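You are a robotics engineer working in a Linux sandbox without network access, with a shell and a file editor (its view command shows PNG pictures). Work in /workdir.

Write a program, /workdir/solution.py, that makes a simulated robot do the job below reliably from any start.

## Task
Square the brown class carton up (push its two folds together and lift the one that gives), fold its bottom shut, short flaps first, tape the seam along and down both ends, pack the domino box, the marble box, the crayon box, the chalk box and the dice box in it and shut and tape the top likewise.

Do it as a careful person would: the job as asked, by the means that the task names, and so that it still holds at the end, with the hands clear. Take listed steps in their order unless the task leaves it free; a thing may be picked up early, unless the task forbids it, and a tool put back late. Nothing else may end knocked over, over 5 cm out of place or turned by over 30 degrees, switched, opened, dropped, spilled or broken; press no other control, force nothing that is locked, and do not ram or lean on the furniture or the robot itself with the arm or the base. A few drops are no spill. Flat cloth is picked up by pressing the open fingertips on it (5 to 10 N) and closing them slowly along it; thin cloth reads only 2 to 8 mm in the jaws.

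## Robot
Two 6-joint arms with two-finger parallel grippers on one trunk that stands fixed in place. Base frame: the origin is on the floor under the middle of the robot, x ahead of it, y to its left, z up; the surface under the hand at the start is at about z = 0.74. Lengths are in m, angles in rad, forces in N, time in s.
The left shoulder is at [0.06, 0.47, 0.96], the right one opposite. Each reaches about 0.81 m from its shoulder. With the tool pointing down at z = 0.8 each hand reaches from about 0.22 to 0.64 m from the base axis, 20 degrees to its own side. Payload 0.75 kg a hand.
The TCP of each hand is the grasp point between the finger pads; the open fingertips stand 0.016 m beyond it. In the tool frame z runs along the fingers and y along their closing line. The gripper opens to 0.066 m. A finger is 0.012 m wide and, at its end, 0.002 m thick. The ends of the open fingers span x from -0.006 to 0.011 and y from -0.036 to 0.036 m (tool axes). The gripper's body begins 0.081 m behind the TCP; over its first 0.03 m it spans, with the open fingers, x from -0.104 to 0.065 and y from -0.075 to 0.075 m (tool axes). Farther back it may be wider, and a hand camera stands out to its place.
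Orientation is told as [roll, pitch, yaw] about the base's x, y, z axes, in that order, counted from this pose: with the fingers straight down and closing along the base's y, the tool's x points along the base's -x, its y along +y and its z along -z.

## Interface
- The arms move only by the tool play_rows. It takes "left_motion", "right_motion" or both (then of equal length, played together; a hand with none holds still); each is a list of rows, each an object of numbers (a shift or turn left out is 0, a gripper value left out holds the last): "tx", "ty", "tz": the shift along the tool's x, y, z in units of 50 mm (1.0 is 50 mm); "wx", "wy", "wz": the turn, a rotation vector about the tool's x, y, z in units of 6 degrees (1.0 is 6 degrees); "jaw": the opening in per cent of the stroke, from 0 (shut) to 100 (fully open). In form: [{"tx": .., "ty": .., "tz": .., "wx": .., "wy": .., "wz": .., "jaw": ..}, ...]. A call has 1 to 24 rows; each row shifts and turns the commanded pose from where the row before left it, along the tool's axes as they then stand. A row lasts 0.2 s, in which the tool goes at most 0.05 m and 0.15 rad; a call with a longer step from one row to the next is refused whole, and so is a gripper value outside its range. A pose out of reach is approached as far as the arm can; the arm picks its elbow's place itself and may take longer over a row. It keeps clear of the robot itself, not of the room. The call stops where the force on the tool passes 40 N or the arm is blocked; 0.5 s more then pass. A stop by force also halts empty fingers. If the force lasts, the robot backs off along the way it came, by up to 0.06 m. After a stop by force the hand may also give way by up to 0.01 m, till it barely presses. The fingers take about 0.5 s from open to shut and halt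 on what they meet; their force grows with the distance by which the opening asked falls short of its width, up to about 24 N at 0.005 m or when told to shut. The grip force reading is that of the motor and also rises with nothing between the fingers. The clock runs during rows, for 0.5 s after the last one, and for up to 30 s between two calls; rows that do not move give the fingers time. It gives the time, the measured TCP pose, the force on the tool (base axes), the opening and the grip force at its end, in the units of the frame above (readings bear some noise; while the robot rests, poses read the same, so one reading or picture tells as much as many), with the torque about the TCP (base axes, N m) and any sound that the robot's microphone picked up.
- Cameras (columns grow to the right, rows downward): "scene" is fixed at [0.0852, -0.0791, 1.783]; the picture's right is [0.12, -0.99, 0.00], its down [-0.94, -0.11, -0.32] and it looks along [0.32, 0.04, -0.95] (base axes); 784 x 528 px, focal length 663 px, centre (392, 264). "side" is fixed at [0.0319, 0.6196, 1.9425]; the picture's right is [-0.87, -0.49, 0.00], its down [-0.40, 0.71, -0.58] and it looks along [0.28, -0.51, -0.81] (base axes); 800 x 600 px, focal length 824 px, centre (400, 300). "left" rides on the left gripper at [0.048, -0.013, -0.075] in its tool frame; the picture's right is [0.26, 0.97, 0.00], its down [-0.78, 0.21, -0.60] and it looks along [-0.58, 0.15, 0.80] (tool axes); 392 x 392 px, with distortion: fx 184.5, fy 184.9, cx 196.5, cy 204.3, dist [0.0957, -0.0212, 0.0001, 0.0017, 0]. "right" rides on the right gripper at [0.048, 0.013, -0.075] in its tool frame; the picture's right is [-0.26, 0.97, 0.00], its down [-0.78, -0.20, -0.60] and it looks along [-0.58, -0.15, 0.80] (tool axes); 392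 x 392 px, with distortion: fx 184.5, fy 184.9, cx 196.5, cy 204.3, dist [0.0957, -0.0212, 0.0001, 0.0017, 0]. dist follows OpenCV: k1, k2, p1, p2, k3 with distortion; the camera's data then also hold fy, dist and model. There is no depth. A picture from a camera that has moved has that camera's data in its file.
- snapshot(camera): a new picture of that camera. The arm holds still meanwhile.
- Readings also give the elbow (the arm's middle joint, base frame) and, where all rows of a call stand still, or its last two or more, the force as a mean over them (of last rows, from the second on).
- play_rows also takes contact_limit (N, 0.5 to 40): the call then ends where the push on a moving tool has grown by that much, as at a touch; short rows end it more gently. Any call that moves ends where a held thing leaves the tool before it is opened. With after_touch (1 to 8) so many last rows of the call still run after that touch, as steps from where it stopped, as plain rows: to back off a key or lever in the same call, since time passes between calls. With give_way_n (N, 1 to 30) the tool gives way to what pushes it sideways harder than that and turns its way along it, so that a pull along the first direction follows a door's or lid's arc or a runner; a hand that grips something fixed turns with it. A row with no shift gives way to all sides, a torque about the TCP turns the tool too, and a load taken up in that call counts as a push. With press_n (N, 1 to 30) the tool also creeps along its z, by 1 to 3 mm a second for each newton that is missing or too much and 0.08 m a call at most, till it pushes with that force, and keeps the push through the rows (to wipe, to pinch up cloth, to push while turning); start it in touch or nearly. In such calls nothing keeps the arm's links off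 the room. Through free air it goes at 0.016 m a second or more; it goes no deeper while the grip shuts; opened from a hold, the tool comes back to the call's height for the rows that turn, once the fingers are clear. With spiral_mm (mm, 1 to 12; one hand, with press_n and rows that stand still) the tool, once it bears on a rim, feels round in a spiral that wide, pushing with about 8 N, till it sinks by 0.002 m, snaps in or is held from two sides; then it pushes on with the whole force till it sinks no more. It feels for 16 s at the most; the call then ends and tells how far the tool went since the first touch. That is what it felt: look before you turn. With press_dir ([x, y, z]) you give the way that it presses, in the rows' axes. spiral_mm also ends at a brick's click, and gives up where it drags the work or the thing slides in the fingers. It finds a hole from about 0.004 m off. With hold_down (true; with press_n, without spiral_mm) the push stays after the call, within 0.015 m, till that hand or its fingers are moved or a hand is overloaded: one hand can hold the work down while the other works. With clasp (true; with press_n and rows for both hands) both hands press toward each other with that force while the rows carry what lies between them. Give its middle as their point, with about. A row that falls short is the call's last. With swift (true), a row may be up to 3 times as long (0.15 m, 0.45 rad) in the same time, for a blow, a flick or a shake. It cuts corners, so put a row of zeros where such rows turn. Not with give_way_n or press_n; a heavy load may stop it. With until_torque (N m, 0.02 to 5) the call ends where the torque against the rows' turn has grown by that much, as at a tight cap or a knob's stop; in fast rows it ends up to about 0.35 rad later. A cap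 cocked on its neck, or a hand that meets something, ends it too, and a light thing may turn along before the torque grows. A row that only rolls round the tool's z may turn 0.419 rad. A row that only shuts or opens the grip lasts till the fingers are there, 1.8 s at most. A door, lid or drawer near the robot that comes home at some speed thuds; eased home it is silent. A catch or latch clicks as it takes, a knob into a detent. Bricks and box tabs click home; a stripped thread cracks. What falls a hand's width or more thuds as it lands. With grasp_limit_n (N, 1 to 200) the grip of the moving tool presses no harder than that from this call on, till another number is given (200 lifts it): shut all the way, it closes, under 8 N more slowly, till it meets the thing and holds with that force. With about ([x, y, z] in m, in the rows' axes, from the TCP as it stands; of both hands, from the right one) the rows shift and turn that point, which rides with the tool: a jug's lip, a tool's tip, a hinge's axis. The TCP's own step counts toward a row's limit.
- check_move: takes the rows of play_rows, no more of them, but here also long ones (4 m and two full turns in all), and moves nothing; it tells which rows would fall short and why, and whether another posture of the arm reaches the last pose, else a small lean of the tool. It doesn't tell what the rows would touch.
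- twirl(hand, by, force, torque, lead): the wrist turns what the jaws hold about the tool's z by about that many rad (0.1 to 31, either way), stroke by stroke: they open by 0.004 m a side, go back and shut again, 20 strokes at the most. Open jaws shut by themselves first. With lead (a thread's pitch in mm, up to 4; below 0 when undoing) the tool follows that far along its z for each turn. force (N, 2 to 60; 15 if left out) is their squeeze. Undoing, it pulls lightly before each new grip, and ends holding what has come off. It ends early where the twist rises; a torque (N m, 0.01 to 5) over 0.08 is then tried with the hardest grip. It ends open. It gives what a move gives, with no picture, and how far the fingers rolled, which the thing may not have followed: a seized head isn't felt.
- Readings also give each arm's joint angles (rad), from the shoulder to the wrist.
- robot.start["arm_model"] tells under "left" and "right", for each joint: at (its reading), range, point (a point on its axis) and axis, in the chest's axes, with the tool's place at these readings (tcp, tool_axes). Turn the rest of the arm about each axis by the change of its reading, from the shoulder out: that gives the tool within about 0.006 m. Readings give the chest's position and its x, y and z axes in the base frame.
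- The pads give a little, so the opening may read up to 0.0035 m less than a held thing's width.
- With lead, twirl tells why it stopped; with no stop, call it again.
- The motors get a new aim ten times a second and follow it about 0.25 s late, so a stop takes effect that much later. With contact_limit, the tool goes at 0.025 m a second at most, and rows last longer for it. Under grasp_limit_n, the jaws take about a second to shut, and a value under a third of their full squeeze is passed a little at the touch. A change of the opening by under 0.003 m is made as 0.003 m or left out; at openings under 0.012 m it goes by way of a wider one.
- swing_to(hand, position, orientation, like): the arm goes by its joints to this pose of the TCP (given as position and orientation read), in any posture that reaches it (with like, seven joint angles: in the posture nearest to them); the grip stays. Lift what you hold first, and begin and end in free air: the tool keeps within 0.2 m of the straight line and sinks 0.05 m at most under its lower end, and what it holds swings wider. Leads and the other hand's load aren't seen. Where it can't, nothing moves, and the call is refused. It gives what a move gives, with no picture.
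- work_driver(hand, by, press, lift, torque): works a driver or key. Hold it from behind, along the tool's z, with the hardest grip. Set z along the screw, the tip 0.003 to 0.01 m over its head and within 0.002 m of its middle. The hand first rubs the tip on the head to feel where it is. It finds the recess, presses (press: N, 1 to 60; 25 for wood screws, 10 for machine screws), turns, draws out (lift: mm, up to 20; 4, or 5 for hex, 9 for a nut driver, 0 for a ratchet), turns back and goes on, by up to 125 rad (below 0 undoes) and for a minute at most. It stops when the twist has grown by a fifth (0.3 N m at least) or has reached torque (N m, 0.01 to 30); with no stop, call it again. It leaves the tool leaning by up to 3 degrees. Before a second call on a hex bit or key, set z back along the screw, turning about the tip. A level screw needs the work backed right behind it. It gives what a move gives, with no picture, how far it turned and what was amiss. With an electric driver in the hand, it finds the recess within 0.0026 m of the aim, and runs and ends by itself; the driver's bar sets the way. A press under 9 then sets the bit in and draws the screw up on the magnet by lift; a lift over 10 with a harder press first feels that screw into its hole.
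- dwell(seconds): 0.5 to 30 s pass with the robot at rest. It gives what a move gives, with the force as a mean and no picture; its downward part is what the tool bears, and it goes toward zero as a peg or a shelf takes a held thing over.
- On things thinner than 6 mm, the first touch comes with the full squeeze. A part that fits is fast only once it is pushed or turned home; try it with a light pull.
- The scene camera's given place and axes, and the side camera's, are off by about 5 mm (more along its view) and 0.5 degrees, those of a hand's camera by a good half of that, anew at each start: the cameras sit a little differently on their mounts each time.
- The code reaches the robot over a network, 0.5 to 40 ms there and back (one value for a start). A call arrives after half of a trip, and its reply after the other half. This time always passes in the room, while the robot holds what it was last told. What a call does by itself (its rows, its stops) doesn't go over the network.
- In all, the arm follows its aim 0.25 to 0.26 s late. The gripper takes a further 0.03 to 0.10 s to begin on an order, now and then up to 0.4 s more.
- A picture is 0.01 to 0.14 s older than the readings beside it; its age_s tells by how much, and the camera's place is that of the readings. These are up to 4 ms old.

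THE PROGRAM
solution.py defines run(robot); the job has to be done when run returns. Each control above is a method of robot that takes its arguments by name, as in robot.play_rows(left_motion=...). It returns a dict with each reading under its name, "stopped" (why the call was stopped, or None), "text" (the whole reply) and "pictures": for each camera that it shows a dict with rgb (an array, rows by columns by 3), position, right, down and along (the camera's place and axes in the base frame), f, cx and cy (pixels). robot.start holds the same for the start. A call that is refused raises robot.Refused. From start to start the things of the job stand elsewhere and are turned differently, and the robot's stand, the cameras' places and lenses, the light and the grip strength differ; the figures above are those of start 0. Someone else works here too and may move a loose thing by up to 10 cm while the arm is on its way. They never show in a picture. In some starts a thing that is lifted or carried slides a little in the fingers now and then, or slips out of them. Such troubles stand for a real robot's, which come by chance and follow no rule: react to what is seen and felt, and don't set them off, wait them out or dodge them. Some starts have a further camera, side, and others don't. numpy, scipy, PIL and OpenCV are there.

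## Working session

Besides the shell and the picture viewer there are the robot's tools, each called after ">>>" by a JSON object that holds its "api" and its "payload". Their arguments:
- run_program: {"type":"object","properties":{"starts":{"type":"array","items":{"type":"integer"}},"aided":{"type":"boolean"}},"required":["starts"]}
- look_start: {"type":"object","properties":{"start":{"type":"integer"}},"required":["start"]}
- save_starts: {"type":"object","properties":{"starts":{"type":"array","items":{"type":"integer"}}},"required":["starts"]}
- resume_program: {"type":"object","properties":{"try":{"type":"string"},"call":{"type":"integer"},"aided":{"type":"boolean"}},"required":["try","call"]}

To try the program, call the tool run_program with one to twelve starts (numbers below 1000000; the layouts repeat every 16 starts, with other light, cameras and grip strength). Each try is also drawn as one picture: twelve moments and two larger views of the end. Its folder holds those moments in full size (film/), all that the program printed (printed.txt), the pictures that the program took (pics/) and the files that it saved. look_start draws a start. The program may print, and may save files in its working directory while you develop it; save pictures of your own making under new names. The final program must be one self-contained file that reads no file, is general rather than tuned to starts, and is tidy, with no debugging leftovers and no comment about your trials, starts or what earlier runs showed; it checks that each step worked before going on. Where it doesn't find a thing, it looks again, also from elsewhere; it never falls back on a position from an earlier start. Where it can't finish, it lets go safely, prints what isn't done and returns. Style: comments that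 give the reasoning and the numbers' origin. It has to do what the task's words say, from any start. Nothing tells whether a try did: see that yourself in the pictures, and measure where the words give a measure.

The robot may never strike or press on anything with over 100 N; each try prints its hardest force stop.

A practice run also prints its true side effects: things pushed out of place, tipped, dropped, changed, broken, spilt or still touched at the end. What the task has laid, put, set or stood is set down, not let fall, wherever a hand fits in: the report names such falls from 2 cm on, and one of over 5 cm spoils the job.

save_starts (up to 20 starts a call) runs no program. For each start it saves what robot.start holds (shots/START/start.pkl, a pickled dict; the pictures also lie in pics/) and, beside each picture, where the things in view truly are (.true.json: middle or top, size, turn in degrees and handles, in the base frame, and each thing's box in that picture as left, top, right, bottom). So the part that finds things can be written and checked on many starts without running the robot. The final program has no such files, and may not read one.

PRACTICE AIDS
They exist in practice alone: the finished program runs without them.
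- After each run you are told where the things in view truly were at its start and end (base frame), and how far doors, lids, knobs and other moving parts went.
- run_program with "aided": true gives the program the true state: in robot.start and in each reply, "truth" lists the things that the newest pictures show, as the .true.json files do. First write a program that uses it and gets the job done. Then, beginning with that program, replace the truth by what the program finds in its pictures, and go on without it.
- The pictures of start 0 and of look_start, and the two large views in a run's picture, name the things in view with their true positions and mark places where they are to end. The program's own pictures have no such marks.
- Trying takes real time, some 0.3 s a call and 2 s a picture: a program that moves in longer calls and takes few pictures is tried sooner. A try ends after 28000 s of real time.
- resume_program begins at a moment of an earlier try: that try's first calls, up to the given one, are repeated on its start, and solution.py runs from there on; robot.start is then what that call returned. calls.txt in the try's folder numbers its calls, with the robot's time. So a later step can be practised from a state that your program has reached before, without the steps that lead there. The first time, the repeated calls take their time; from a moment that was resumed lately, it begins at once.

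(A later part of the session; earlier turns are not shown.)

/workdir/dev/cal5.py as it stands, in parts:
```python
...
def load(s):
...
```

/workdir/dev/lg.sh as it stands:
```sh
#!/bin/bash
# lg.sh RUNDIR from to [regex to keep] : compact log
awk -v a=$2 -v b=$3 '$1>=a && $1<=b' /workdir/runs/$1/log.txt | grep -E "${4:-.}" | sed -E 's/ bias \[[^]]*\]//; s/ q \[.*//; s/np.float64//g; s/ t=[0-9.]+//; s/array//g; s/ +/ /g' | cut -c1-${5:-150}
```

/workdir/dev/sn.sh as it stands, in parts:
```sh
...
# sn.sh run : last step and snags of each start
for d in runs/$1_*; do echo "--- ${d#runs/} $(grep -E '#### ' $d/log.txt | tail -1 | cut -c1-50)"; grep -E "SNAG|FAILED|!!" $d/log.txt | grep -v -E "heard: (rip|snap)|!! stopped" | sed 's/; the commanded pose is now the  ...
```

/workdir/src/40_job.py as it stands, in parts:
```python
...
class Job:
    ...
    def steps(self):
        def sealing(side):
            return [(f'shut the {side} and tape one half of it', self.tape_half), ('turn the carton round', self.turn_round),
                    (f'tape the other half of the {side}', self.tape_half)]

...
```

```bash
cd /workdir; cat dev/bites.py; python3 dev/bites.py 110 | cut -c1-170; diff <(sed -n '/def end/,$p' dev/src_ctx15/35_tape.py) <(sed -n '/def end/,$p' src/35_tape.py); grep "^TOP" dev/src_ctx15/35_tape.py
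```

```text
import glob,re,sys
num=lambda s:[float(x) for x in re.findall(r'-?\d+\.?\d*',s)]
for d in [d for a in sys.argv[1:] for d in sorted(glob.glob(f'runs/{a}_*'))]:
    out=[];cur=None;side=0
    for l in open(d+'/log.txt'):
        w=l.split()
        if len(w)<2: continue
        if w[1]=='seam': side,lev=float(w[2]),float(w[3]); out.append('|')
        if w[1]=='bite': v=num(l); cur=[v[3],v[4],v[5]-lev,v[7],int(v[6]),0,[]]; out.append(cur)
        if w[1]=='end' and cur and w[0].isdigit(): v=num(l); cur[5]=int(v[5]); cur[6].append(v[6])
        if w[1]=='taped' and len(num(l))==7: v=num(l); out.append(''.join('x' if a>v[4]+.1 else '.' for a in v[1:4]))
    print(d[5:].replace('_start','/'),*[o if isinstance(o,str) else 'u%.0f n%.0f z%.0f F%.0f/%.0f r%d%d;'%(o[0]*1e3,o[1]*1e3,o[2]*1e3,o[3],min(o[6] or [0]),o[4],o[5]) for o in out])
110/0 | u130 n12 z4 F9/4 r13; xxx | u128 n10 z-1 F9/5 r13; xxx | u127 n12 z-1 F10/4 r14; xxx | u127 n13 z-2 F8/5 r14; xxx
110/10 | u124 n11 z0 F10/4 r12; xxx | u123 n11 z-4 F10/5 r11; u117 n11 z-3 F10/6 r11; | u122 n12 z-1 F10/5 r12; xxx | u126 n10 z-10 F10/4 r13; | u124 n11 z-1 F9/3 r14; xx
110/11 | u131 n13 z6 F15/11 r00; | | | u134 n14 z-3 F10/6 r13; xxx | u134 n13 z-4 F11/7 r13; xxx | u132 n7 z-13 F11/5 r13; xxx | u134 n12 z-4 F9/5 r14; xxx
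110/14 | u132 n-9 z0 F10/5 r13; xxx | | u132 n7 z-3 F10/6 r13; xxx | u134 n11 z9 F11/9 r11; | u134 n13 z2 F10/4 r13; xxx | u137 n14 z-1 F11/5 r13; xxx
110/15 | u127 n11 z-3 F8/3 r11; u124 n9 z-7 F11/5 r12; xxx | u122 n7 z8 F10/3 r00; | u131 n13 z-1 F10/4 r13; xxx | u124 n8 z-11 F11/3 r14; xxx | u128 n0 z-1 F9/4 r25; xxx
110/17
110/3 | u131 n10 z4 F11/2 r22; x.. | u124 n9 z0 F8/4 r11; u122 n11 z-2 F10/6 r11; u121 n1 z-2 F10/7 r00; u125 n26 z-2 F10/6 r11; u124 n15 z-4 F13/7 r00; | u128 n9 z4 F11/
110/4 | u128 n12 z6 F11/10 r00; |
110/5 | u120 n10 z-1 F7/3 r34; xxx | u121 n9 z-3 F9/5 r22; xx. | u123 n8 z-3 F8/2 r00; u120 n8 z-2 F10/7 r11; u123 n2 z-4 F11/7 r00; u126 n27 z-3 F11/6 r12; xxx
110/8 | u127 n11 z7 F11/8 r00; | u131 n13 z2 F11/6 r13; xxx | u131 n10 z4 F11/5 r13; xxx | u130 n9 z-6 F10/5 r13; xxx | u130 n9 z-4 F11/6 r35; xxx
1c1
<     def end(self, higher):
---
>     def end(self, start, stop):
4,5c4,5
<         for aside, harder in (0, 0), (-0.004, 0.004), (-0.014, 0.004), (0.011, 0.004), (0, 0.008):
<             face = replace(END, squeeze=END.squeeze + harder)
---
>         for aside, harder in (-0.002, 0), (-0.004, 0.004), (-0.014, 0.004), (0.011, 0.004), (0, 0.007):
>             face, self.give = replace(END, squeeze=END.squeeze + harder), 0.0012 if harder else 0.0005
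8c8
<             self.press_true(face, higher - 0.003, self.side + aside, 0.025)
---
>             self.press_true(face, start, self.side + aside, 0.025)
11c11
<             for at, _ in self.roll(face, self.level - 0.037 - higher, 0.006):
---
>             for at, _ in self.roll(face, self.level + stop, 0.006):
TOP, END = Face(np.zeros(3), X, Z, 66, 0.024, 0.008), Face(LENGTH / 2 * X, Z, X, 135, 0.021, -0.005)
```

```bash
cd /workdir; cat src/20_things.py
```

```text
# ---------------------------------------------------------------- the things of the job
# The carton, between the middles of its walls; its flaps are a little shorter than half its width.
LENGTH, WIDTH, WALL, FLAP = 0.243, 0.174, 0.101, 0.083
RIM_ON_FLAPS = TABLE + FLAP + WALL + 0.003     # height of the upper hinges while it stands on its lower flaps
RIM_ON_BOTTOM = TABLE + WALL + 0.005           # and while it stands on its shut bottom
FLOOR = TABLE + 0.009                         # the shut bottom is two layers of card
ENDS, SIDES = ('left', 'right'), ('near', 'far')
# What shows of it as it lies flat (the short flaps, the long flaps, the walls): from and to along it, half depth, height at left.
FLAT_FACES = (-0.118, 0.051, 0.135, 0.008), (0.051, 0.289, 0.1375, 0.014), (-0.1215, 0.293, 0.05, 0.009)
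BOXES = {'domino': (0.115, 0.05, 0.036), 'marble': (0.075, 0.054, 0.038), 'crayon': (0.095, 0.055, 0.028),
         'chalk': (0.088, 0.052, 0.026), 'dice': (0.07, 0.044, 0.032)}
BOARD = (0.24, 0.26, 0.009)


@dataclass
class Block:
    """Something that stands on the table; `top` is the middle of its top face."""
    top: np.ndarray
    yaw: float
    length: float
    width: float
    height: float = 0.0

    def shape(self):
        return [cuboid(self.top - Z * self.height / 2, self.yaw, (self.length, self.width, self.height))]

    def footprint(self):
        return outline(self.shape()[0][[0, 2, 6, 4]], 5)

    def distance(self, points):
        local = (points - self.top) @ turn(Z, self.yaw)
        out = np.column_stack([np.abs(local[:, :2]) - (self.length / 2, self.width / 2), local[:, 2]])
        return (np.linalg.norm(np.maximum(out, 0), axis=1) + np.minimum(out.max(axis=1), 0)).min()


# The work stays between the deck that the arms stand on and the distance at which they no longer reach the table.
BOUNDS = {'deck': Block(np.array([0.0, 0.0, 0.835]), 0, 0.4, 2), 'beyond': Block(np.array([0.84, 0.0, 1.1]), 0, 0.4, 2)}


def outline(corners, count=10):
    """Points along the edges of a polygon."""
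    corners = np.asarray(corners)
    return np.concatenate(np.linspace(corners, np.roll(corners, 1, axis=0), count, endpoint=False))


@dataclass
class Blank:
    """The carton as it lies: flat, or opened to a tube by `corner`. `middle` is the middle of the long wall on
    the table, u runs along that wall to the right fold, and `ahead` from the bottom flaps to the top flaps."""
    middle: np.ndarray
    yaw: float
    corner: float = 0.0

    @property
    def u(self):
        return way(self.yaw)

    @property
    def ahead(self):
        return way(self.yaw + 90)

    def at(self, u, ahead=0.0, z=0.0):
        return self.middle + u * self.u + ahead * self.ahead + Z * (TABLE + z)

    def footprint(self):
        left, right, deep = -LENGTH / 2, LENGTH / 2 + WIDTH, WALL / 2 + FLAP
        return outline([self.at(left, -deep), self.at(right, -deep), self.at(right, deep), self.at(left, deep)], 16)

    def shape(self):
        if self.corner == 0:
            return [np.array([self.at(u, side * deep, z) for u, z in ((left, low), (right, 0.014)) for side in (-1, 1)])
                    for left, right, deep, low in FLAT_FACES]
        return [np.array([self.at(end * LENGTH / 2 + up * cos(self.corner), side * (WALL / 2 + FLAP + 0.002), 0.003 + up * sin(self.corner))
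                          for end in (-1, 1) for up in (0, WIDTH) for side in (-1, 1)])]


@dataclass
class Carton:
    """The carton as it stands. u runs from its left end to its right end, n from its near side to its far side.
    `flaps` holds how far each upper flap leans in from upright."""
    middle: np.ndarray
    yaw: float
    rim: float
    corner: float = 90.0
    flaps: dict = field(default_factory=lambda: dict.fromkeys(ENDS + SIDES, 0.0))

    @property
    def u(self):
        return way(self.yaw)

    @property
    def n(self):
        return way(self.yaw + 90)

    def at(self, u, n=0.0, z=0.0):
        return self.middle + u * self.u + n * self.n + Z * (self.rim + z)

    def hinge(self, wall):
        """The middle of a flap's hinge, the way out of the carton there and the hinge's direction."""
        across, sign = way(self.yaw + self.corner), 1 if wall in ('right', 'far') else -1
        if wall in ENDS:      # the short flaps hang a card's thickness lower, to go under the long ones
            return self.at(sign * LENGTH / 2, z=-0.004), sign * np.cross(across, Z), across
        return self.at(0) + sign * WIDTH / 2 * across, sign * self.n, self.u

    def on_flap(self, wall, angle, radius, along=0.0, off=0.0):
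        """A point of a flap bent in by `angle`, lifted off its outer face by `off`."""
        hinge, out, axis = self.hinge(wall)
        return hinge + along * axis + radius * (Z * cos(angle) - out * sin(angle)) + off * (out * cos(angle) + Z * sin(angle))

    def corners(self):
        across = WIDTH / 2 * way(self.yaw + self.corner)
        return np.array([self.at(u * LENGTH / 2) + n * across for u, n in ((-1, -1), (1, -1), (1, 1), (-1, 1))])

    def edge(self, wall, radius):
        """The line across an upper flap at this distance from its hinge."""
        half = (WIDTH if wall in ENDS else LENGTH) / 2 - 0.003
        return self.on_flap(wall, self.flaps[wall], radius) + np.outer((-half, half), self.hinge(wall)[2])

    def shape(self):
        """Each wall down to the table, the upper flaps, and the bottom once that is shut."""
        upper = self.corners()
        lower = upper + Z * (TABLE - self.rim)
        walls = [np.array([upper[i], upper[i - 1], lower[i], lower[i - 1]]) for i in range(4)]
        flaps = [np.vstack([self.edge(wall, 0), self.edge(wall, FLAP)]) for wall in self.flaps]
        return walls + flaps + [lower] * (self.rim < RIM_ON_FLAPS - 0.04)

    def pose(self):
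        return self.at(0, z=-WALL / 2), turn(Z, self.yaw)

    def edge_toward(self, direction, height):
        """The upright edge that lies most nearly this way, in the axes of the pose."""
        local = direction @ turn(Z, self.yaw)
        return np.array([np.copysign(LENGTH / 2, local[0]), np.copysign(WIDTH / 2, local[1]), height])

    def footprint(self):
        return outline(self.corners() + Z * (TABLE - self.rim))

    def block(self):
        """The room that it takes with its flaps up and spread."""
        return Block(self.at(0, z=FLAP), self.yaw, LENGTH + 0.02, WIDTH + 0.05)

    def holds(self, place):
        return all(np.abs((place - self.middle) @ turn(Z, self.yaw))[:2] < (LENGTH / 2, WIDTH / 2))

    def folded(self, angle, *walls):
        return replace(self, flaps={**self.flaps, **dict.fromkeys(walls, angle)})

    def toward(self, goal, part):
        def mix(a, b):
            return a + part * (b - a)
        return Carton(mix(self.middle, goal.middle), mix(self.yaw, goal.yaw), mix(self.rim, goal.rim),
                      mix(self.corner, goal.corner), {wall: mix(self.flaps[wall], goal.flaps[wall]) for wall in goal.flaps})

    def nearby(self, reach=0.06, swing=20):
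        """This carton at places around its own, the nearest first."""
        shifts, turns = np.arange(-reach, reach + 0.001, 0.01), np.arange(-swing, swing + 1, 5)
        grid = sorted(itertools.product(shifts, shifts, turns), key=lambda g: np.hypot(g[0], g[1]) + abs(g[2]) / 500)
        return (replace(self, middle=self.middle + (x, y, 0), yaw=self.yaw + yaw) for x, y, yaw in grid)


def half_turned(carton):
    """The same shut carton with its ends' names swapped."""
    return replace(carton, yaw=carton.yaw - 180)


# The tape gun in its own axes (along the handle to the head, to the reel's side, across), from its roller's middle.
GUN_HANDLE, GUN_REEL = np.array([-0.235, 0.034, 0.0]), np.array([-0.106, 0.058, 0.0])
GUN_THICK, REEL_RADIUS, ROLLER_RADIUS = 0.058, 0.053, 0.013
# The hand takes the handle close behind the reel, leaning back so that its body clears the reel.
GUN_GRIP, GUN_GRIP_AXES = GUN_HANDLE + (0.038, 0.0, -0.01), frame(lean(-X, 46), X)


@dataclass
class Gun:
    """The tape gun as it lies: on its side with the reel up (1), or after a fall with the reel down (-1) or on edge (0)."""
    handle: np.ndarray
    yaw: float
    side: int = 1

    def pose(self):
        """Unless it lies on its frame, it rests on the reel and on the tail of the handle."""
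        axes = turn(Z, self.yaw) @ turn(Y, -5 * (self.side < 1)) @ turn(X, 90 * (1 - self.side))
        return self.handle - 0.009 * Z * (self.side < 1) - axes @ GUN_HANDLE, axes

    def shape(self):
        """The handle, and what shows of the reel: its hub, the third of that which the frame leaves free, or the tape."""
        reel = {1: 0.037 * CIRCLE + 0.027 * Z, -1: 0.037 * CIRCLE[1:6] - 0.027 * Z,
                0: np.vstack([REEL_RADIUS * CIRCLE + z * Z for z in (-0.024, 0.024)])}[self.side]
        roller, axes = self.pose()
        return [roller + part @ axes.T for part in (cuboid(GUN_HANDLE + 0.005 * X, 0, (0.13, 0.022, 0.028)), GUN_REEL + reel)]

    def near(self, other, distance, angle):
        return (self.side == other.side and np.linalg.norm(self.handle - other.handle) < distance
                and abs(near_angle(self.yaw - other.yaw, 0)) < angle)

    def blocks(self):
        roller, axes = self.pose()
        top = Z * GUN_THICK / 2
        return {'gun': Block(roller + axes @ (-0.145, 0.02, 0) + top, self.yaw, 0.31, 0.05, GUN_THICK),
                'reel': Block(roller + axes @ GUN_REEL + top, self.yaw, 2 * REEL_RADIUS, 2 * REEL_RADIUS, GUN_THICK)}


def holding(gun_pose):
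    """The pose of the hand that holds the gun in this pose."""
    return gun_pose[0] + gun_pose[1] @ GUN_GRIP, gun_pose[1] @ GUN_GRIP_AXES


def held(hand_pose):
    """The pose of the gun that the hand holds in this pose."""
    axes = hand_pose[1] @ GUN_GRIP_AXES.T
    return hand_pose[0] - axes @ GUN_GRIP, axes
```

```bash
cd /workdir; ls runs | cut -d_ -f1 | uniq -c | tail -16 | tr '\n' ' '; echo; for s in 0 4 5 10 11 14 15 17; do echo == $s; grep -h SNAG runs/110_start$s/log.txt | sed -E 's/SNAG (shut the|tape the other half of the|pack the) //; s/and tape one half of it //; s/; the commanded pose is now the measured one//; s/ < tape_half.*//' | cut -c1-140 | head -14; done
```

```text
      4 094       6 096       1 097       1 098       1 099      10 100       1 101       1 102       1 103       1 104      11 105       1 106       1 107       1 108       1 109      10 110 
== 0
97 SNAG square the carton up stopped in row 3 (right hand): the arm was blocked (hand on something outside) square:1519
== 4
287 bottom the end of the carton has got out of the gun's reach tape_half:1980
422 bottom the roller is caught roll:1284 < end:1343
493 bottom stopped in row 1 (right hand): the held thing left the tool move:1234 < lift:1277 < press_true:1273 < end:1340
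513 bottom the tape gun is not to be seen search:1034 < gun:1138 < find_gun:1879 < bring_gun:1950 < ready_gun:1958
524 bottom the tape gun is not to be seen search:1034 < gun:1138 < find_gun:1879 < bring_gun:1950 < ready_gun:1958
535 bottom the tape gun is not to be seen search:1034 < gun:1138 < find_gun:1879 < bring_gun:1950 < ready_gun:1958
== 5
216 bottom it found no way there; nothing moved call:210 < call:2301 < swing:354 < travel:371 < arrive:1394 < fold_far_flap:1776 < shut:1827
505 bottom the tape does not reach down the end tape_half:2002
786 domino box the domino box is not where it was take:2160 < pack:2218
799 domino box the domino box is not where it was take:2160 < pack:2218
813 domino box the domino box is not where it was take:2160 < pack:2218
827 domino box the domino box is not where it was take:2160 < pack:2218
841 domino box the domino box is not where it was take:2160 < pack:2218
1170 top there is nothing under the left hand to press on press:324 < fold_far_flap:1784 < shut:1827
1223 top there is nothing under the left hand to press on press:324 < fold_far_flap:1784 < shut:1827
1274 top there is nothing under the left hand to press on press:324 < fold_far_flap:1784 < shut:1827
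1344 top there is nothing under the left hand to press on press:324 < fold_far_flap:1784 < shut:1827
1395 top there is nothing under the left hand to press on press:324 < fold_far_flap:1784 < shut:1827
1469 top the carton has slid from under the left hand see_held:1795 < fold_far_flap:1787 < shut:1827
== 10
476 bottom the roller does not meet the carton press_on:1269 < press_true:1272 < end:1340
792 crayon box stopped in row 1 (left hand): the force on the tool passed its limit at 40 N (the readings are from after the stop) grip:278 
1017 top the carton has slid from under the left hand see_held:1795 < fold_far_flap:1787 < shut:1827
1152 top stopped in row 1 (right hand): the force on the tool passed its limit at 40 N (the readings are from after the stop) grip:278 < let
== 11
357 bottom the roller is caught roll:1284 < end:1343
491 bottom the roller does not meet the carton press_on:1269 < press_true:1272 < end:1340
571 bottom the roller does not meet the carton press_on:1269 < press_true:1272 < end:1340
888 domino box stopped in row 6 (left hand): the held thing left the tool take:2174 < pack:2214
== 14
115 SNAG square the carton up the carton has not opened square:1540
574 bottom the roller does not meet the carton press_on:1269 < press_true:1274 < end:1340
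872 marble box the marble box is not where it was take:2160 < pack:2218
1141 top there is nothing under the left hand to press on press:324 < fold_far_flap:1784 < shut:1827
1346 top the tape does not take on the seam find_seam:1305 < draw:1330
1490 top the roller does not meet the carton press_on:1269 < press_true:1272 < end:1340
== 15
297 bottom it found no way there; nothing moved call:210 < call:2301 < swing:354 < travel:371 < arrive:1394 < fold_far_flap:1776 < shut:1827
619 bottom the roller does not meet the carton press_on:1269 < press_true:1272 < end:1340
1107 top there is nothing under the left hand to press on press:324 < fold_far_flap:1784 < shut:1827
== 17
94 SNAG square the carton up the folds were not felt between the hands square:1509
134 SNAG square the carton up the folds were not felt between the hands square:1509
200 SNAG stand the carton up there is no room to stand the carton up roomiest:606 < stand_up:1588
203 SNAG stand the carton up there is no room to stand the carton up roomiest:606 < stand_up:1588
206 SNAG stand the carton up there is no room to stand the carton up roomiest:606 < stand_up:1588
209 SNAG stand the carton up there is no room to stand the carton up roomiest:606 < stand_up:1588
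212 SNAG stand the carton up there is no room to stand the carton up roomiest:606 < stand_up:1588
215 SNAG stand the carton up there is no room to stand the carton up roomiest:606 < stand_up:1588
```

```bash
cd /workdir; python3 dev/bites.py 100 105 | cut -c1-200; echo; dev/lg.sh 110_start11 483 491 . 150; echo;  dev/lg.sh 110_start15 610 619 . 150; echo; dev/lg.sh 110_start14 563 574 . 150
```

```text
100/1 | u128 n14 z-6 F9/4 r12; xxx | u132 n15 z-5 F7/4 r02; xxx | u129 n13 z-5 F9/3 r12; xxx | u129 n15 z-3 F8/3 r12; xxx
100/10
100/2 | u127 n12 z-5 F9/6 r12; xxx | u128 n14 z-6 F7/4 r02; xxx | u122 n10 z-4 F10/4 r14; xxx | | | u127 n14 z-4 F9/4 r13; xxx
100/3
100/4
100/5
100/6 | u129 n13 z-5 F8/4 r12; xxx | u132 n15 z-6 F8/4 r00; u130 n10 z-4 F8/4 r13; xxx | u126 n13 z-5 F8/3 r11; u127 n7 z-5 F9/4 r11; u123 n-1 z-5 F9/3 r13; xxx | u128 n13 z-5 F7/3 r11; u128 n10 z-6 F
100/7 | u129 n12 z-6 F9/4 r12; xxx | u129 n14 z-6 F8/3 r12; xx. | u127 n13 z-1 F7/4 r13; xxx | u121 n13 z-3 F9/4 r24; xxx | u123 n15 z-3 F9/4 r13; xxx
100/8 | u128 n12 z-9 F11/8 r12; | u129 n13 z-3 F9/5 r13; xxx | u132 n15 z-7 F8/4 r03; xxx
100/9
105/0 | u127 n12 z-15 F10/9 r12; xxx | u128 n15 z-6 F6/4 r01; u124 n10 z-6 F7/4 r12; xxx
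105/10 | u124 n8 z-21 F9/8 r11; | u133 n15 z-3 F7/5 r00; u128 n9 z-7 F8/5 r12; xxx | u132 n14 z-4 F7/4 r00; u123 n11 z-5 F9/5 r12; .xx | u136 n14 z-1 F7/4 r00; u131 n12 z-4 F8/5 r12; .xx | u141 n15 z0
105/11 | u133 n11 z-4 F10/6 r13; xxx
105/12 | u128 n11 z-19 F11/10 r23; xxx | u133 n15 z-2 F9/5 r13; xxx | u129 n8 z-19 F11/4 r12; | u132 n14 z-5 F9/4 r13; xxx | u133 n13 z-5 F9/4 r13; xxx
105/13 | u125 n12 z-6 F9/6 r01; u120 n8 z-5 F8/6 r23; xxx | u124 n14 z-5 F7/4 r01; u120 n11 z-5 F7/5 r12; xxx | u124 n13 z-4 F8/3 r11; u120 n9 z-4 F9/3 r11; u120 n-4 z-5 F10/5 r11; | u129 n13 z-4 F9/4
105/14
105/15 | u124 n14 z-5 F9/4 r01; u123 n9 z-3 F9/5 r12;
105/3
105/4 | u134 n14 z-4 F10/6 r13; xxx | u131 n14 z-7 F7/5 r13; xxx
105/5 | u125 n13 z-9 F1/-1 r12; xxx | u130 n15 z-6 F8/4 r02; xxx
105/9 | u129 n14 z-5 F10/4 r12; xxx | u127 n14 z-6 F7/5 r13; xxx | u125 n12 z-8 F12/5 r13; | u127 n16 z-5 F7/4 r13; xxx | u125 n15 z-5 F9/5 r13; xxx

483 ~ r at [ 0.401 -0.222 1.167] miss [ 6 -1 7] rot [-1 -1 0] F [-2 -2 -6] w 0.0216
483 seam 0.003 0.010
484 ~ r at [ 0.493 -0.338 1.183] miss [4 3 7] rot [ 0 -1 0] F [-3 0 -6] w 0.0216
485 ~ r at [ 0.566 -0.425 1.029] miss [ 4 -2 8] rot [ 0 0 -1] F [-4 2 -5] w 0.0216
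486 ~ r at [ 0.568 -0.426 1.027] miss [5 1 8] rot [ 0 0 -1] F [-4 2 -4] w 0.0216
487 ~ r at [ 0.565 -0.413 1.016] miss [ 2 0 19] rot [ 0 -1 -1] F [ 4 -2 -5] w 0.0216
488 ~ r at [ 0.565 -0.413 1.017] miss [ 2 0 23] rot [ 0 -1 -1] F [ 2 -1 -5] w 0.0216
489 !! heard: rip
489 ~ r at [ 0.559 -0.412 1.028] miss [-1 10 17] rot [0 0 0] F [ 5 -3 -2] w 0.0216
490 ~ r at [ 0.552 -0.403 1.031] miss [-2 13 13] rot [-1 -2 1] F [ 4 -3 -1] w 0.0216
491 !! heard: snap
491 ~ r at [ 0.541 -0.383 1.032] miss [ 0 4 13] rot [-1 -2 0] F [ 4 -2 -2] w 0.0216
491 SNAG shut the bottom and tape one half of it the roller does not meet the carton press_on:1269 < press_true:1272 < end:1340 < tape_half:1986

610 ~ r at [ 0.526 -0.387 1.071] miss [-1 4 20] rot [-1 -3 0] F [ 0 0 -6] w 0.0218
611 ~ r at [ 0.497 -0.336 1.162] miss [-5 2 17] rot [-1 -3 0] F [ 1 0 -6] w 0.0218
612 ~ r at [ 0.558 -0.435 1.022] miss [0 2 3] rot [ 0 0 -1] F [ 0 0 -3] w 0.0218
613 ~ r at [ 0.553 -0.423 1.009] miss [-1 3 15] rot [ 0 -1 -1] F [ 3 -2 -4] w 0.0218
614 ~ r at [ 0.554 -0.423 1.009] miss [-1 4 19] rot [ 0 -1 -1] F [ 2 -1 -5] w 0.0218
615 ~ r at [ 0.554 -0.422 1.01 ] miss [ 0 4 22] rot [-1 -2 0] F [ 0 0 -6] w 0.0218
616 ~ r at [ 0.549 -0.409 1.018] miss [-2 3 17] rot [ 0 -1 -1] F [ 4 -1 -5] w 0.0218
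617 !! heard: rip
617 ~ r at [ 0.543 -0.407 1.02 ] miss [-4 12 13] rot [ 0 -1 0] F [ 7 -4 -3] w 0.0218
618 !! heard: rip
618 ~ r at [ 0.537 -0.404 1.022] miss [-6 21 12] rot [0 0 1] F [ 6 -7 -3] w 0.0218
619 ~ r at [ 0.533 -0.394 1.023] miss [-5 16 10] rot [0 0 1] F [ 6 -5 -3] w 0.0218
619 SNAG tape the other half of the bottom the roller does not meet the carton press_on:1269 < press_true:1272 < end:1340 < tape_half:1986

563 ~ r at [ 0.583 -0.406 1.014] miss [-3 1 22] rot [ 0 -1 0] F [ 0 -1 -5] w 0.0216
564 ~ r at [ 0.576 -0.396 1.022] miss [-4 3 17] rot [ 0 -1 0] F [ 5 -1 -3] w 0.0216
565 ~ r at [ 0.57 -0.394 1.026] miss [-7 12 10] rot [ 0 -1 1] F [ 8 -6 -1] w 0.0216
566 ~ r at [ 0.566 -0.394 1.027] miss [-9 21 9] rot [ 0 -1 3] F [ 7 -5 0] w 0.0216
567 ~ r at [ 0.582 -0.405 1.032] miss [ 1 -2 4] rot [ 0 0 -1] F [-4 1 -4] w 0.0216
568 ~ r at [ 0.584 -0.419 1.023] miss [0 0 4] rot [0 0 0] F [-4 1 -4] w 0.0216
569 ~ r at [ 0.578 -0.408 1.005] miss [-2 1 19] rot [ 0 -1 -1] F [ 5 -1 -5] w 0.0216
570 ~ r at [ 0.579 -0.407 1.01 ] miss [-2 1 22] rot [ 0 -2 0] F [ 0 0 -5] w 0.0216
571 ~ r at [ 0.58 -0.407 1.014] miss [-3 1 22] rot [ 0 -2 0] F [ 2 0 -6] w 0.0216
572 ~ r at [ 0.572 -0.397 1.021] miss [-5 1 16] rot [ 0 -1 -1] F [ 5 -3 -4] w 0.0216
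573 ~ r at [ 0.566 -0.394 1.025] miss [-7 9 10] rot [ 0 -1 1] F [ 7 -4 -2] w 0.0216
574 ~ r at [ 0.554 -0.374 1.026] miss [-4 -1 9] rot [-1 -2 0] F [ 4 -1 -1] w 0.0216
574 SNAG tape the other half of the bottom the roller does not meet the carton press_on:1269 < press_true:1274 < end:1340 < tape_half:1986
```

```bash
cd /workdir; cat > dev/approach.py <<'E'
import glob,re,sys
num=lambda s:[float(x) for x in re.findall(r'-?\d+\.?\d*',s)]
for d in [d for a in sys.argv[1:] for d in sorted(glob.glob(f'runs/{a}*'))]:
    seq=[];lev=0;first=False
    for l in open(d+'/log.txt'):
        w=l.split()
        if len(w)<2: continue
        if w[1]=='seam': lev=float(w[3]); seq=[]; first=True
        if w[1]=='~' and w[2]=='r': v=num(l); seq.append((v[4]*1e3,v[7],v[16],v[17+1:]))
        if first and (w[1]=='bite' or (w[1]=='SNAG' and 'end:' in l)):
            z=num(l)[5]-lev if w[1]=='bite' else float('nan'); first=False
            print(d[5:].replace('_start','/'),'z%.0f'%(z*1e3),' '.join('%.0f/%d'%(s[0]-seq[-1][0],s[1]) for s in seq[1:]),'q',seq[-1][3][1:3], seq[-1][3][4:5])
E
python3 dev/approach.py 100_start1 100_start7 105_start9 110_start0 110_start11 110_start14 110_start15 110_start10| cut -c1-140
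```

```text
100/1 z-6 2/10 -12/24 -8/26 -3/24 0/22 -1/21 0/20 q [0.5, 1.2] [1.4]
100/1 z-5 3/10 3/8 -9/18 -9/23 -2/21 -1/20 0/19 q [0.4, 1.5] [1.3]
100/1 z-5 -1/9 -15/24 -13/30 -6/29 0/24 -1/22 0/21 q [0.7, 1.1] [1.4]
100/1 z-3 -4/12 -14/23 -12/28 -6/27 -1/22 -1/19 0/18 q [0.6, 1.4] [1.3]
100/7 z-6 4/8 -14/25 -4/24 -2/23 0/21 0/21 q [0.6, 1.1] [1.4]
100/7 z-6 3/8 -9/18 -8/22 -5/23 1/18 0/17 0/17 q [0.4, 1.4] [1.3]
100/7 z-1 3/6 -10/18 -10/23 -5/23 1/18 -1/17 0/16 q [0.4, 1.4] [1.3]
100/7 z-3 -9/11 -6/13 -18/28 -14/32 -4/26 -2/24 0/22 0/21 q [0.7, 1.1] [1.4]
100/7 z-3 -12/13 -7/14 -16/26 -12/28 -5/25 -2/23 -1/21 0/20 q [0.6, 1.4] [1.3]
105/9 z-5 2/11 -13/26 -7/27 -2/25 -3/25 -2/24 0/22 q [0.6, 1.0] [1.5]
105/9 z-6 1/8 2/6 -9/17 -8/20 0/16 -2/16 0/15 q [0.3, 1.5] [1.3]
105/9 z-8 7/9 1/25 24/11 19/12 10/9 -16/28 -2/25 1/22 0/23 q [0.9, 0.9] [1.5]
105/9 z-5 -9/7 -3/6 -14/18 -11/22 -3/17 -2/15 0/13 q [0.5, 1.5] [1.2]
105/9 z-5 -8/6 -2/5 -15/18 -11/22 -4/19 -1/17 0/15 q [0.6, 1.4] [1.3]
110/0 z4 -2/9 -4/10 -16/21 -16/27 -4/20 -3/18 0/14 8/7 1/6 -2/5 -22/22 -17/27 -5/21 -3/18 0/15 q [0.5, 1.3] [1.4]
110/0 z-1 3/8 1/8 -12/20 -8/23 0/19 0/17 3/14 12/5 5/5 2/5 -14/18 -11/23 -2/19 -1/18 0/17 q [0.5, 1.4] [1.4]
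110/0 z-1 18/11 -1/12 -15/26 -13/31 -1/25 0/23 q [0.8, 1.1] [1.5]
110/0 z-2 -9/11 -7/15 -4/17 -9/24 -6/24 -2/21 0/20 q [0.7, 1.4] [1.4]
110/11 z6 41/8 36/17 27/6 8/4 -2/11 0/9 q [0.7, 1.1] [1.5]
110/11 znan -3/8 -5/8 -16/19 -15/23 -4/17 -1/13 0/13 q [0.4, 1.5] [1.4]
110/11 znan -4/9 -6/9 -17/19 -17/24 -7/19 -3/13 0/10 0/10 q [0.4, 1.6] [1.4]
110/11 z-3 1/9 0/9 -1/9 -11/19 -6/20 -1/17 0/17 q [0.4, 1.5] [1.4]
110/11 z-4 4/5 1/7 -1/8 -10/18 -3/17 1/15 1/15 8/8 5/4 2/4 0/5 -11/16 -6/17 0/15 0/15 q [0.4, 1.6] [1.3]
110/11 z-13 39/11 36/12 30/23 29/29 35/11 19/7 -2/25 0/23 q [0.8, 1.1] [1.5]
110/11 z-4 1/13 2/13 3/12 -14/28 -5/27 0/24 0/24 q [0.7, 1.3] [1.4]
110/14 z0 6/6 2/7 -14/21 -12/27 -1/21 1/17 0/18 q [0.6, 1.2] [1.5]
110/14 znan -6/6 -17/19 -12/20 -12/22 -4/17 0/10 1/9 6/4 -3/4 -21/19 -16/22 -12/22 -5/16 -1/10 0/9 q [0.4, 1.5] [1.4]
110/14 z-3 1/5 -11/17 -8/19 -6/21 -1/17 2/12 4/10 11/3 2/4 -10/14 -9/18 -6/18 -2/16 1/12 0/13 q [0.4, 1.5] [1.4]
110/14 z9 -14/9 -7/9 -21/26 -16/29 -5/22 0/17 2/16 10/7 -9/4 -28/26 -20/30 -13/29 -4/22 0/15 0/14 q [0.7, 1.2] [1.4]
110/14 z2 -7/8 -3/9 -15/23 -15/29 -4/25 -1/21 0/20 q [0.8, 1.2] [1.4]
110/14 z-1 -8/7 -4/9 -2/9 -15/23 -6/21 -2/19 0/18 q [0.7, 1.3] [1.4]
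110/15 z-3 39/5 37/3 -2/10 -4/22 -6/24 0/22 0/22 q [0.7, 1.1] [1.5]
110/15 z8 0/4 -11/14 -11/18 -11/22 -3/16 0/11 3/8 3/9 -4/8 -12/15 -13/21 -11/23 -3/17 0/12 0/6 0/6 q [0.3, 1.7] [1.3]
110/15 z-1 2/9 -1/10 -10/21 -9/26 0/21 2/17 0/19 q [0.5, 1.4] [1.4]
110/15 z-11 16/15 14/28 26/30 26/33 31/13 16/14 0/28 0/27 q [0.8, 1.1] [1.4]
110/15 z-1 -8/13 -3/14 -13/26 -9/28 -3/25 -1/24 0/23 q [0.7, 1.4] [1.4]
110/10 z0 2/7 2/6 -16/22 -12/26 -2/21 -2/19 -1/18 0/18 q [0.6, 1.2] [1.5]
110/10 z-4 3/6 2/6 -10/18 -7/20 0/17 0/16 1/15 1/15 12/4 6/3 2/3 -1/4 -15/18 -5/17 -2/15 -1/14 0/13 q [0.5, 1.5] [1.4]
110/10 z-1 -1/6 -1/6 -12/16 -9/18 -4/17 -4/15 -3/14 -2/14 8/4 1/4 -1/3 -13/14 -14/20 -5/17 -4/16 -2/14 0/12 q [0.4, 1.6] [1.4]
110/10 z-10 31/13 28/14 22/8 5/19 -1/27 0/26 0/26 q [0.8, 1.1] [1.4]
110/10 z-1 3/11 2/11 0/12 -14/27 -5/25 -1/23 0/22 0/22 q [0.7, 1.3] [1.4]
110/10 z-1 0/12 1/12 -14/27 -10/29 -2/25 0/22 0/22 q [0.7, 1.3] [1.4]
```

```bash
cd /workdir; cat > dev/gripf.py <<'E'
import glob,pickle,sys,numpy as np
for d in [d for a in sys.argv[1:] for d in sorted(glob.glob(f'runs/{a}_*'))]:
    f=open(d+'/raw.pkl','rb');v=[]
    while True:
        try: r=pickle.load(f)['reply']
        except Exception: break
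        if 0.0205<r['right_grip_width']<0.027: v.append((r['right_grip_width'],r['right_finger_force']))
    if v:
        v=np.array(v); print(d[5:],len(v),np.median(v,axis=0).round(4),'pried',v[v[:,0]>0.0226,1].mean().round(1) if (v[:,0]>0.0226).any() else '', (v[:,0]>0.0226).sum())
E
python3 dev/gripf.py 110 100; sed -n '/def taped/,/^$/p' src/32_eyes.py; ls dev/*.md notes* 2>/dev/null
```

```text
110_start0 228 [2.19e-02 2.40e+01] pried  0
110_start10 382 [2.18e-02 2.70e+01] pried  0
110_start11 403 [2.18e-02 3.30e+01] pried 33.1 7
110_start14 536 [2.18e-02 3.29e+01] pried 32.9 9
110_start15 390 [ 0.0218 21.    ] pried 21.1 27
110_start3 927 [2.17e-02 2.50e+01] pried 25.0 32
110_start4 96 [2.18e-02 3.30e+01] pried 29.8 7
110_start5 251 [2.2e-02 2.2e+01] pried 22.0 8
110_start8 306 [2.18e-02 3.30e+01] pried 33.1 7
100_start1 205 [2.17e-02 3.30e+01] pried  0
100_start2 306 [2.18e-02 2.80e+01] pried 27.9 11
100_start5 3 [0.0212 0.4   ] pried  0
100_start6 290 [2.18e-02 3.00e+01] pried  0
100_start7 270 [2.18e-02 3.20e+01] pried  0
100_start8 148 [2.18e-02 3.28e+01] pried  0
    def taped(self, carton, face, places):
        """Whether tape shows at these places along a face's seam. Its saturation is 0.25 above that of the card beside it."""
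        def saturation(sides):
            points = np.array([[carton.at(*face.place(along, side, -ROLLER_RADIUS)) for side in sides] for along in places])
            return np.median(cv2.remap(self.saturation, np.float32(self.pixels(points)), None, cv2.INTER_LINEAR), axis=1)
        note('taped', saturation(np.linspace(-0.012, 0.012, 7)), saturation((-0.05, -0.04, 0.04, 0.05)))
        return saturation(np.linspace(-0.012, 0.012, 7)) > np.median(saturation((-0.05, -0.04, 0.04, 0.05))) + 0.1
```

```bash
cd /workdir; dev/lg.sh 110_start3 372 400 "bite|end |seam|!!" 120;  dev/lg.sh 110_start3 470 583 "bite|end |!!" 100 | awk 'NR<=44' | grep -v heard; dev/lg.sh 110_start3 584 720 "bite|taped|seam" 120
```

```text
377 !! heard: rip
386 !! heard: rip
387 bite 0.023 -0.000 [0.131 0.01 0.005] 2 [10.735 2.311 -1.1 ] 0.220
388 end 0.001 [0.125 0.01 0.001] 2 [ 6.736 1.766 -3.6 ] 0.223
389 end -0.004 [ 0.123 0.009 -0.004] 2 [ 5.62 1.531 -4.2 ] 0.223
390 end -0.008 [ 0.122 0.009 -0.008] 2 [ 5.138 0.498 -3.2 ] 0.223
391 end -0.012 [ 0.122 0.008 -0.012] 2 [ 4.533 0.093 -3. ] 0.223
392 end -0.016 [ 0.122 0.008 -0.016] 2 [ 4.152 0.416 -1.8 ] 0.223
393 end -0.022 [ 0.122 0.008 -0.022] 2 [ 3.341 -0.077 -2.6 ] 0.223
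394 end -0.029 [ 0.122 0.008 -0.029] 2 [ 4.034 0.122 -3.4 ] 0.223
395 end -0.034 [ 0.121 0.008 -0.034] 2 [ 2.496 -0.147 -1.9 ] 0.223
396 end -0.039 [ 0.122 0.009 -0.039] 2 [ 3.799 -0.465 -1.6 ] 0.223
397 !! heard: snap
482 bite 0.023 -0.001 [0.124 0.009 0.002] 1 [ 8.04 2.728 -5.1 ] 0.223
483 end -0.001 [ 0.122 0.009 -0.001] 1 [ 7.246 1.44 -3.9 ] 0.223
484 end -0.004 [ 0.121 0.01 -0.004] 1 [ 5.98 1.313 -4.1 ] 0.223
485 end -0.008 [ 0.121 0.01 -0.008] 1 [ 4.833 0.7 -3.3 ] 0.223
486 end -0.012 [ 0.121 0.01 -0.012] 1 [ 4.523 0.953 -2. ] 0.223
487 end -0.015 [ 0.121 0.01 -0.015] 1 [ 3.87 -0.321 -2.4 ] 0.223
488 end -0.021 [ 0.121 0.01 -0.021] 1 [ 4.18 -0.574 -2.2 ] 0.223
489 end -0.027 [ 0.121 0.01 -0.027] 1 [ 4.503 0.453 -3.1 ] 0.223
490 end -0.032 [ 0.121 0.011 -0.032] 1 [ 4.052 0.692 -2.6 ] 0.223
491 end -0.040 [ 0.12 0.01 -0.04] 1 [ 3.666 -0.413 -2.9 ] 0.223
492 end -0.045 [ 0.12 0.01 -0.045] 1 [ 3.793 -0.258 -2.9 ] 0.223
504 bite 0.027 -0.003 [ 0.122 0.011 -0. ] 1 [10.412 2.47 -3.5 ] 0.223
505 end -0.003 [ 0.122 0.011 -0.003] 1 [ 9.526 1.386 -3.6 ] 0.223
506 end -0.007 [ 0.121 0.011 -0.007] 1 [ 8.421 1.772 -3.9 ] 0.223
507 end -0.010 [ 0.122 0.011 -0.01 ] 1 [ 7.31 0.096 -3.5 ] 0.223
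508 end -0.013 [ 0.122 0.012 -0.013] 1 [ 7.782 0.357 -3.3 ] 0.223
509 end -0.018 [ 0.121 0.012 -0.018] 1 [ 6.994 -0.291 -2.4 ] 0.223
510 end -0.023 [ 0.12 0.012 -0.023] 1 [ 5.847 0.518 -2. ] 0.223
511 end -0.030 [ 0.121 0.011 -0.03 ] 1 [ 7.191 -0.839 -2.2 ] 0.223
512 end -0.037 [ 0.121 0.012 -0.037] 1 [ 7.543 -0.093 -2.1 ] 0.223
513 end -0.043 [ 0.12 0.011 -0.043] 1 [ 7.008 -0.431 -2.6 ] 0.223
514 end -0.048 [ 0.121 0.013 -0.048] 1 [ 6.614 -0.755 -2.6 ] 0.223
526 bite 0.027 -0.003 [ 0.121 0.001 -0. ] 0 [10.496 3.047 -3.2 ] 0.220
527 end -0.004 [ 0.121 0.001 -0.004] 0 [ 9.961 2.709 -3. ] 0.220
528 end -0.008 [ 0.12 0.001 -0.008] 0 [ 7.844 1.856 -2.7 ] 0.220
529 end -0.010 [ 0.12 0.001 -0.01 ] 0 [ 7.887 0.012 -3.2 ] 0.220
530 end -0.014 [ 0.12 0.001 -0.014] 0 [ 8.211 -0.381 -2.4 ] 0.220
531 end -0.019 [ 0.12 0.001 -0.019] 0 [ 6.818 -0.664 -2.2 ] 0.220
532 end -0.024 [ 0.119 0.001 -0.024] 0 [ 6.917 -0.227 -2.9 ] 0.220
533 end -0.031 [ 0.119 0.001 -0.031] 0 [ 6.951 0.131 -1.5 ] 0.220
534 end -0.037 [ 0.119 0.001 -0.037] 0 [ 7.592 0.125 -1.9 ] 0.220
535 end -0.043 [ 0.119 0. -0.043] 0 [ 7.155 0.223 -1.5 ] 0.220
536 end -0.049 [ 0.12 0.002 -0.049] 0 [ 7.472 0.61 -1.9 ] 0.220
548 bite 0.027 -0.003 [ 0.125 0.026 -0. ] 1 [ 9.975 2.568 -4.4 ] 0.209
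549 end -0.004 [ 0.124 0.026 -0.004] 1 [ 9.659 2.181 -3.1 ] 0.212
550 end -0.006 [ 0.124 0.025 -0.006] 1 [ 9.434 1.59 -3.9 ] 0.212
551 end -0.009 [ 0.124 0.026 -0.009] 1 [ 7.415 1.173 -3. ] 0.212
552 end -0.013 [ 0.125 0.026 -0.013] 1 [ 7.31 0.096 -3.7 ] 0.212
553 end -0.017 [ 0.124 0.027 -0.017] 1 [ 7.184 -0.058 -1.3 ] 0.212
602 taped [0.386 0.388 0.398 0.392 0.713 0.717 0.72 0.715 0.714 0.709 0.713 0.709] [0.374 0.398 0.403 0.398 0.4 0.397 0.
648 seam 0.011 -0.000
664 bite 0.023 0.000 [0.128 0.009 0.004] 1 [10.616 2.561 -2.3 ] 0.220
686 bite 0.027 -0.002 [ 0.121 0.012 -0.002] 1 [10.292 2.955 -3.6 ] 0.223
713 taped [0.378 0.391 0.392 0.39 0.714 0.716 0.716 0.719 0.711 0.714 0.708 0.706] [0.38 0.396 0.397 0.398 0.398 0.397 0
715 taped [0.757 0.751 0.75 ] [0.396 0.399 0.398]
```

```bash
cd /workdir; cat dev/build.py; sed -n '/def restore/,/^$/p' dev/exp.py; grep -n "^def" dev/exp.py; dev/lg.sh 110_start3 417 482 "seam|C\(|truth" 120; dev/lg.sh 110_start3 460 482 "~" 100 | head -12; python3 dev/bites.py 110 | grep "110/3" | tr '|' '\n'
```

```text
# build.py [run step] [-l last] : src/*.py + dev/tail.py -> solution.py ; prints the call to resume from
import sys,glob,re
a=sys.argv[1:]; last=None
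if '-l' in a: i=a.index('-l'); last=int(a[i+1]); del a[i:i+2]
res=None; steps=None
if '-s' in a: i=a.index('-s'); steps=a[i+1]; del a[i:i+2]
if a:
    run=sorted(glob.glob('/workdir/runs/'+a[0]+'*'))[-1].split('/')[-1]; res=(run,int(a[1]))
    for l in open(f'/workdir/runs/{run}/log.txt'):
        if re.match(r'\d+ #### (step|end) %s\b'%a[1],l): print('resume',run,'call',l.split()[0])
s=''.join(open(f).read() for f in sorted(glob.glob('/workdir/src/*.py')))+open('/workdir/dev/tail.py').read()+(open('/workdir/dev/exp.py').read() if steps else '')+f'\nRESUME={res!r}\nLAST={last!r}\nSTEPS={steps!r}\n'
open('/workdir/solution.py','w').write(s); compile(s,'solution.py','exec')
def restore(j, run, call):
    f = open('/workdir/runs/%s/raw.pkl' % run, 'rb')
    while True:
        d = pickle.load(f)
        if d['call'] == call: break
    a = j.arms; a.sent = d['sent']; COUNT[0] = call
    for h in HANDS:
        q = inverse(h, a.sent[h], a.joints(h)); a.aim[h] = forward(h, q + a.offsets[h]); a.bias[h] = np.zeros(3), np.eye(3)
def exp1(j, run, call):
    restore(j, run, call); [j.arms.sent.update({h: j.arms.read_pose(h)}) for h in HANDS]; j.gun = None; j.carton = j.carton.folded(90, *ENDS, *SIDES); j.come_away(); j.carton = j.eyes.carton(j.carton)
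    j.persist('gun', j.ready_gun)
def exp2(j):
    j.gun_home = Gun(j.gun_home.handle + (0.07, -0.03, 0), 15); j.persist('gun', j.return_gun)

2:def restore(j, run, call):
10:def exp1(j, run, call):
13:def exp2(j):
16:def exp3(j):
418 == snag C(0.364,-0.142 y-51.0 c90 Lnan Rnan Nnan Fnan)
420 fit C(0.367,-0.148 y-50.8 c90 L90 R90 N90 F90) 0.955 0.023
420 bench C(0.360,-0.162 y-52.0 c90 L0 R0 N0 F0) 0.025
466 seam 0.011 0.002
460 ~ r at [ 0.402 -0.158 1.135] miss [ 2 -4 -12] rot [-1 1 -1] F [ 0 3 10] w 0.0217
461 ~ r at [ 0.407 -0.165 1.135] miss [ 2 -4 -13] rot [-1 1 -1] F [-1 4 8] w 0.0217
462 ~ r at [ 0.413 -0.171 1.135] miss [ 2 -5 -13] rot [-1 1 -1] F [0 3 8] w 0.0217
463 ~ r at [ 0.418 -0.179 1.134] miss [ 3 -4 -12] rot [-1 1 -1] F [0 2 8] w 0.0217
464 ~ r at [ 0.425 -0.185 1.135] miss [ 2 -5 -12] rot [-1 1 -1] F [0 2 9] w 0.0217
465 ~ r at [ 0.433 -0.201 1.126] miss [-1 4 -4] rot [0 0 0] F [ 0 -2 -2] w 0.0217
466 ~ r at [ 0.43 -0.2 1.16] miss [3 3 6] rot [-1 -1 1] F [-3 -2 -6] w 0.0217
467 ~ r at [ 0.522 -0.31 1.177] miss [2 4 6] rot [ 0 -1 1] F [-3 -1 -5] w 0.0217
468 ~ r at [ 0.597 -0.395 1.02 ] miss [ 3 0 10] rot [ 0 -1 0] F [-3 0 -4] w 0.0217
469 ~ r at [ 0.598 -0.395 1.02 ] miss [4 1 8] rot [0 0 0] F [-3 1 -4] w 0.0217
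470 ~ r at [ 0.594 -0.384 1.005] miss [ 0 2 21] rot [ 0 -2 0] F [ 5 0 -5] w 0.0217
471 ~ r at [ 0.594 -0.384 1.006] miss [ 1 2 27] rot [ 0 -2 0] F [ 1 0 -6] w 0.0217
110/3 
 u131 n10 z4 F11/2 r22; x.. 
 u124 n9 z0 F8/4 r11; u122 n11 z-2 F10/6 r11; u121 n1 z-2 F10/7 r00; u125 n26 z-2 F10/6 r11; u124 n15 z-4 F13/7 r00; 
 u128 n9 z4 F11/4 r11; u121 n12 z-2 F10/7 r12; xxx 
 u129 n12 z4 F11/4 r11; 
 u125 n12 z7 F13/10 r00; 
 u117 n9 z-3 F7/4 r11; 
 u117 n9 z-2 F7/4 r11; 
 u120 n8 z-2 F8/5 r11; 
 u119 n13 z-4 F9/6 r11; u127 n9 z-6 F11/8 r11; u119 n2 z-6 F12/8 r00; u128 n23 z-5 F10/8 r34; xxx
```

```bash
cd /workdir; dev/lg.sh 110_start5 1143 1171 . 125; ls runs/110_start5/shots | awk -F_ '$1>1100 && $1<1230' | grep jpg | tr '\n' ' '
```

```text
1143 ~ l at [0.343 0.011 0.925] miss [-1 0 2] rot [0 0 0] F [-1 2 1] w 0.0661
1144 ~ l at [ 0.371 -0.026 0.909] miss [ 1 1 -2] rot [0 0 0] F [-1 2 1] w 0.0661
1145 ~ l at [ 0.371 -0.026 0.909] miss [ 1 1 -1] rot [0 0 0] F [-2 3 1] w 0.0026
1146 ~ l at [ 0.36 -0.04 0.909] miss [-6 -2 -1] rot [ 2 -1 -2] F [-1 4 2] w 0.0035
1147 ~ l at [ 0.348 -0.055 0.904] miss [-10 -3 -7] rot [ 1 0 -1] F [3 1 3] w 0.0055
1148 ~ l at [ 0.329 -0.072 0.885] miss [-3 2 -6] rot [0 1 0] F [ 6 -3 5] w 0.0041
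1150 ~ l at [ 0.332 -0.066 0.893] miss [4 5 3] rot [-2 2 1] F [ 4 -7 6] w 0.0035
1151 ~ l at [ 0.333 -0.066 0.893] miss [-1 0 0] rot [0 0 0] F [0 2 7] w 0.0035
1152 ~ l at [ 0.334 -0.065 0.894] miss [-2 -1 -2] rot [ 1 0 -1] F [0 1 0] w 0.0458
1153 ~ l at [ 0.277 -0.029 0.895] miss [-1 -2 20] rot [-2 0 0] F [ 0 -2 -3] w 0.0458
1154 ~ l at [ 0.323 -0.083 0.896] miss [ 7 -1 18] rot [-2 -1 0] F [-3 2 0] w 0.0000
1156 ~ l at [ 0.398 -0.003 0.952] miss [ 1 -2 13] rot [-1 -1 0] F [-2 2 -1] w 0.0000
1157 ~ l at [ 0.394 -0.046 0.923] miss [-4 -3 1] rot [-1 0 0] F [-2 2 0] w 0.0000
1158 ~ l at [ 0.395 -0.048 0.924] miss [-5 -1 0] rot [0 0 0] F [1 0 2] w 0.0000
1159 ~ l at [ 0.395 -0.047 0.92 ] miss [-4 -2 4] rot [ 0 0 -1] F [5 0 1] w 0.0000
1160 ~ l at [ 0.401 -0.051 0.912] miss [-13 -12 -1] rot [ 0 0 -2] F [0 5 1] w 0.0000
1161 ~ l at [ 0.4 -0.056 0.911] miss [-12 -7 0] rot [ 0 0 -2] F [2 6 1] w 0.0000
1162 ~ l at [ 0.4 -0.058 0.912] miss [-12 -5 -1] rot [ 0 0 -1] F [3 8 1] w 0.0000
1163 ~ l at [ 0.403 -0.061 0.906] miss [-27 -14 -2] rot [ 0 1 -2] F [ 6 10 2] w 0.0000
1164 ~ l at [ 0.381 -0.077 0.889] miss [-15 -7 3] rot [0 0 0] F [4 4 1] w 0.0000
1165 ~ l at [ 0.341 -0.099 0.875] miss [19 9 2] rot [ 0 -1 3] F [1 5 3] w 0.0000
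1166 ~ r at [ 0.348 -0.167 0.946] miss [ 1 2 11] rot [1 0 1] F [ 0 0 -1] w 0.0661
1167 ~ l at [ 0.332 -0.106 0.869] miss [25 14 -1] rot [0 0 3] F [ 0 -1 1] w 0.0000
1168 ~ l at [ 0.353 -0.096 0.86 ] miss [ 4 3 -3] rot [0 0 0] F [0 0 1] w 0.0000
1169 ~ l at [ 0.355 -0.093 0.848] miss [ 2 0 10] rot [0 0 0] F [0 0 2] w 0.0000
1170 ~ l at [ 0.355 -0.093 0.836] miss [ 2 0 22] rot [0 0 0] F [-1 0 1] w 0.0000
1170 SNAG shut the top and tape one half of it there is nothing under the left hand to press on press:324 < fold_far_flap:178
1171 == snag C(0.365,-0.229 y-22.4 c91 L73 R66 N-8 F5) l miss [ 2 0 22] F [-1 0 1] w 0.0000 r miss [ 1 1 10] F [ 1 0 -1] w 0.
1107_right.jpg 1110_scene.jpg 1129_scene.jpg 1171_scene.jpg 1182_scene.jpg 1200_scene.jpg 1224_scene.jpg 
```

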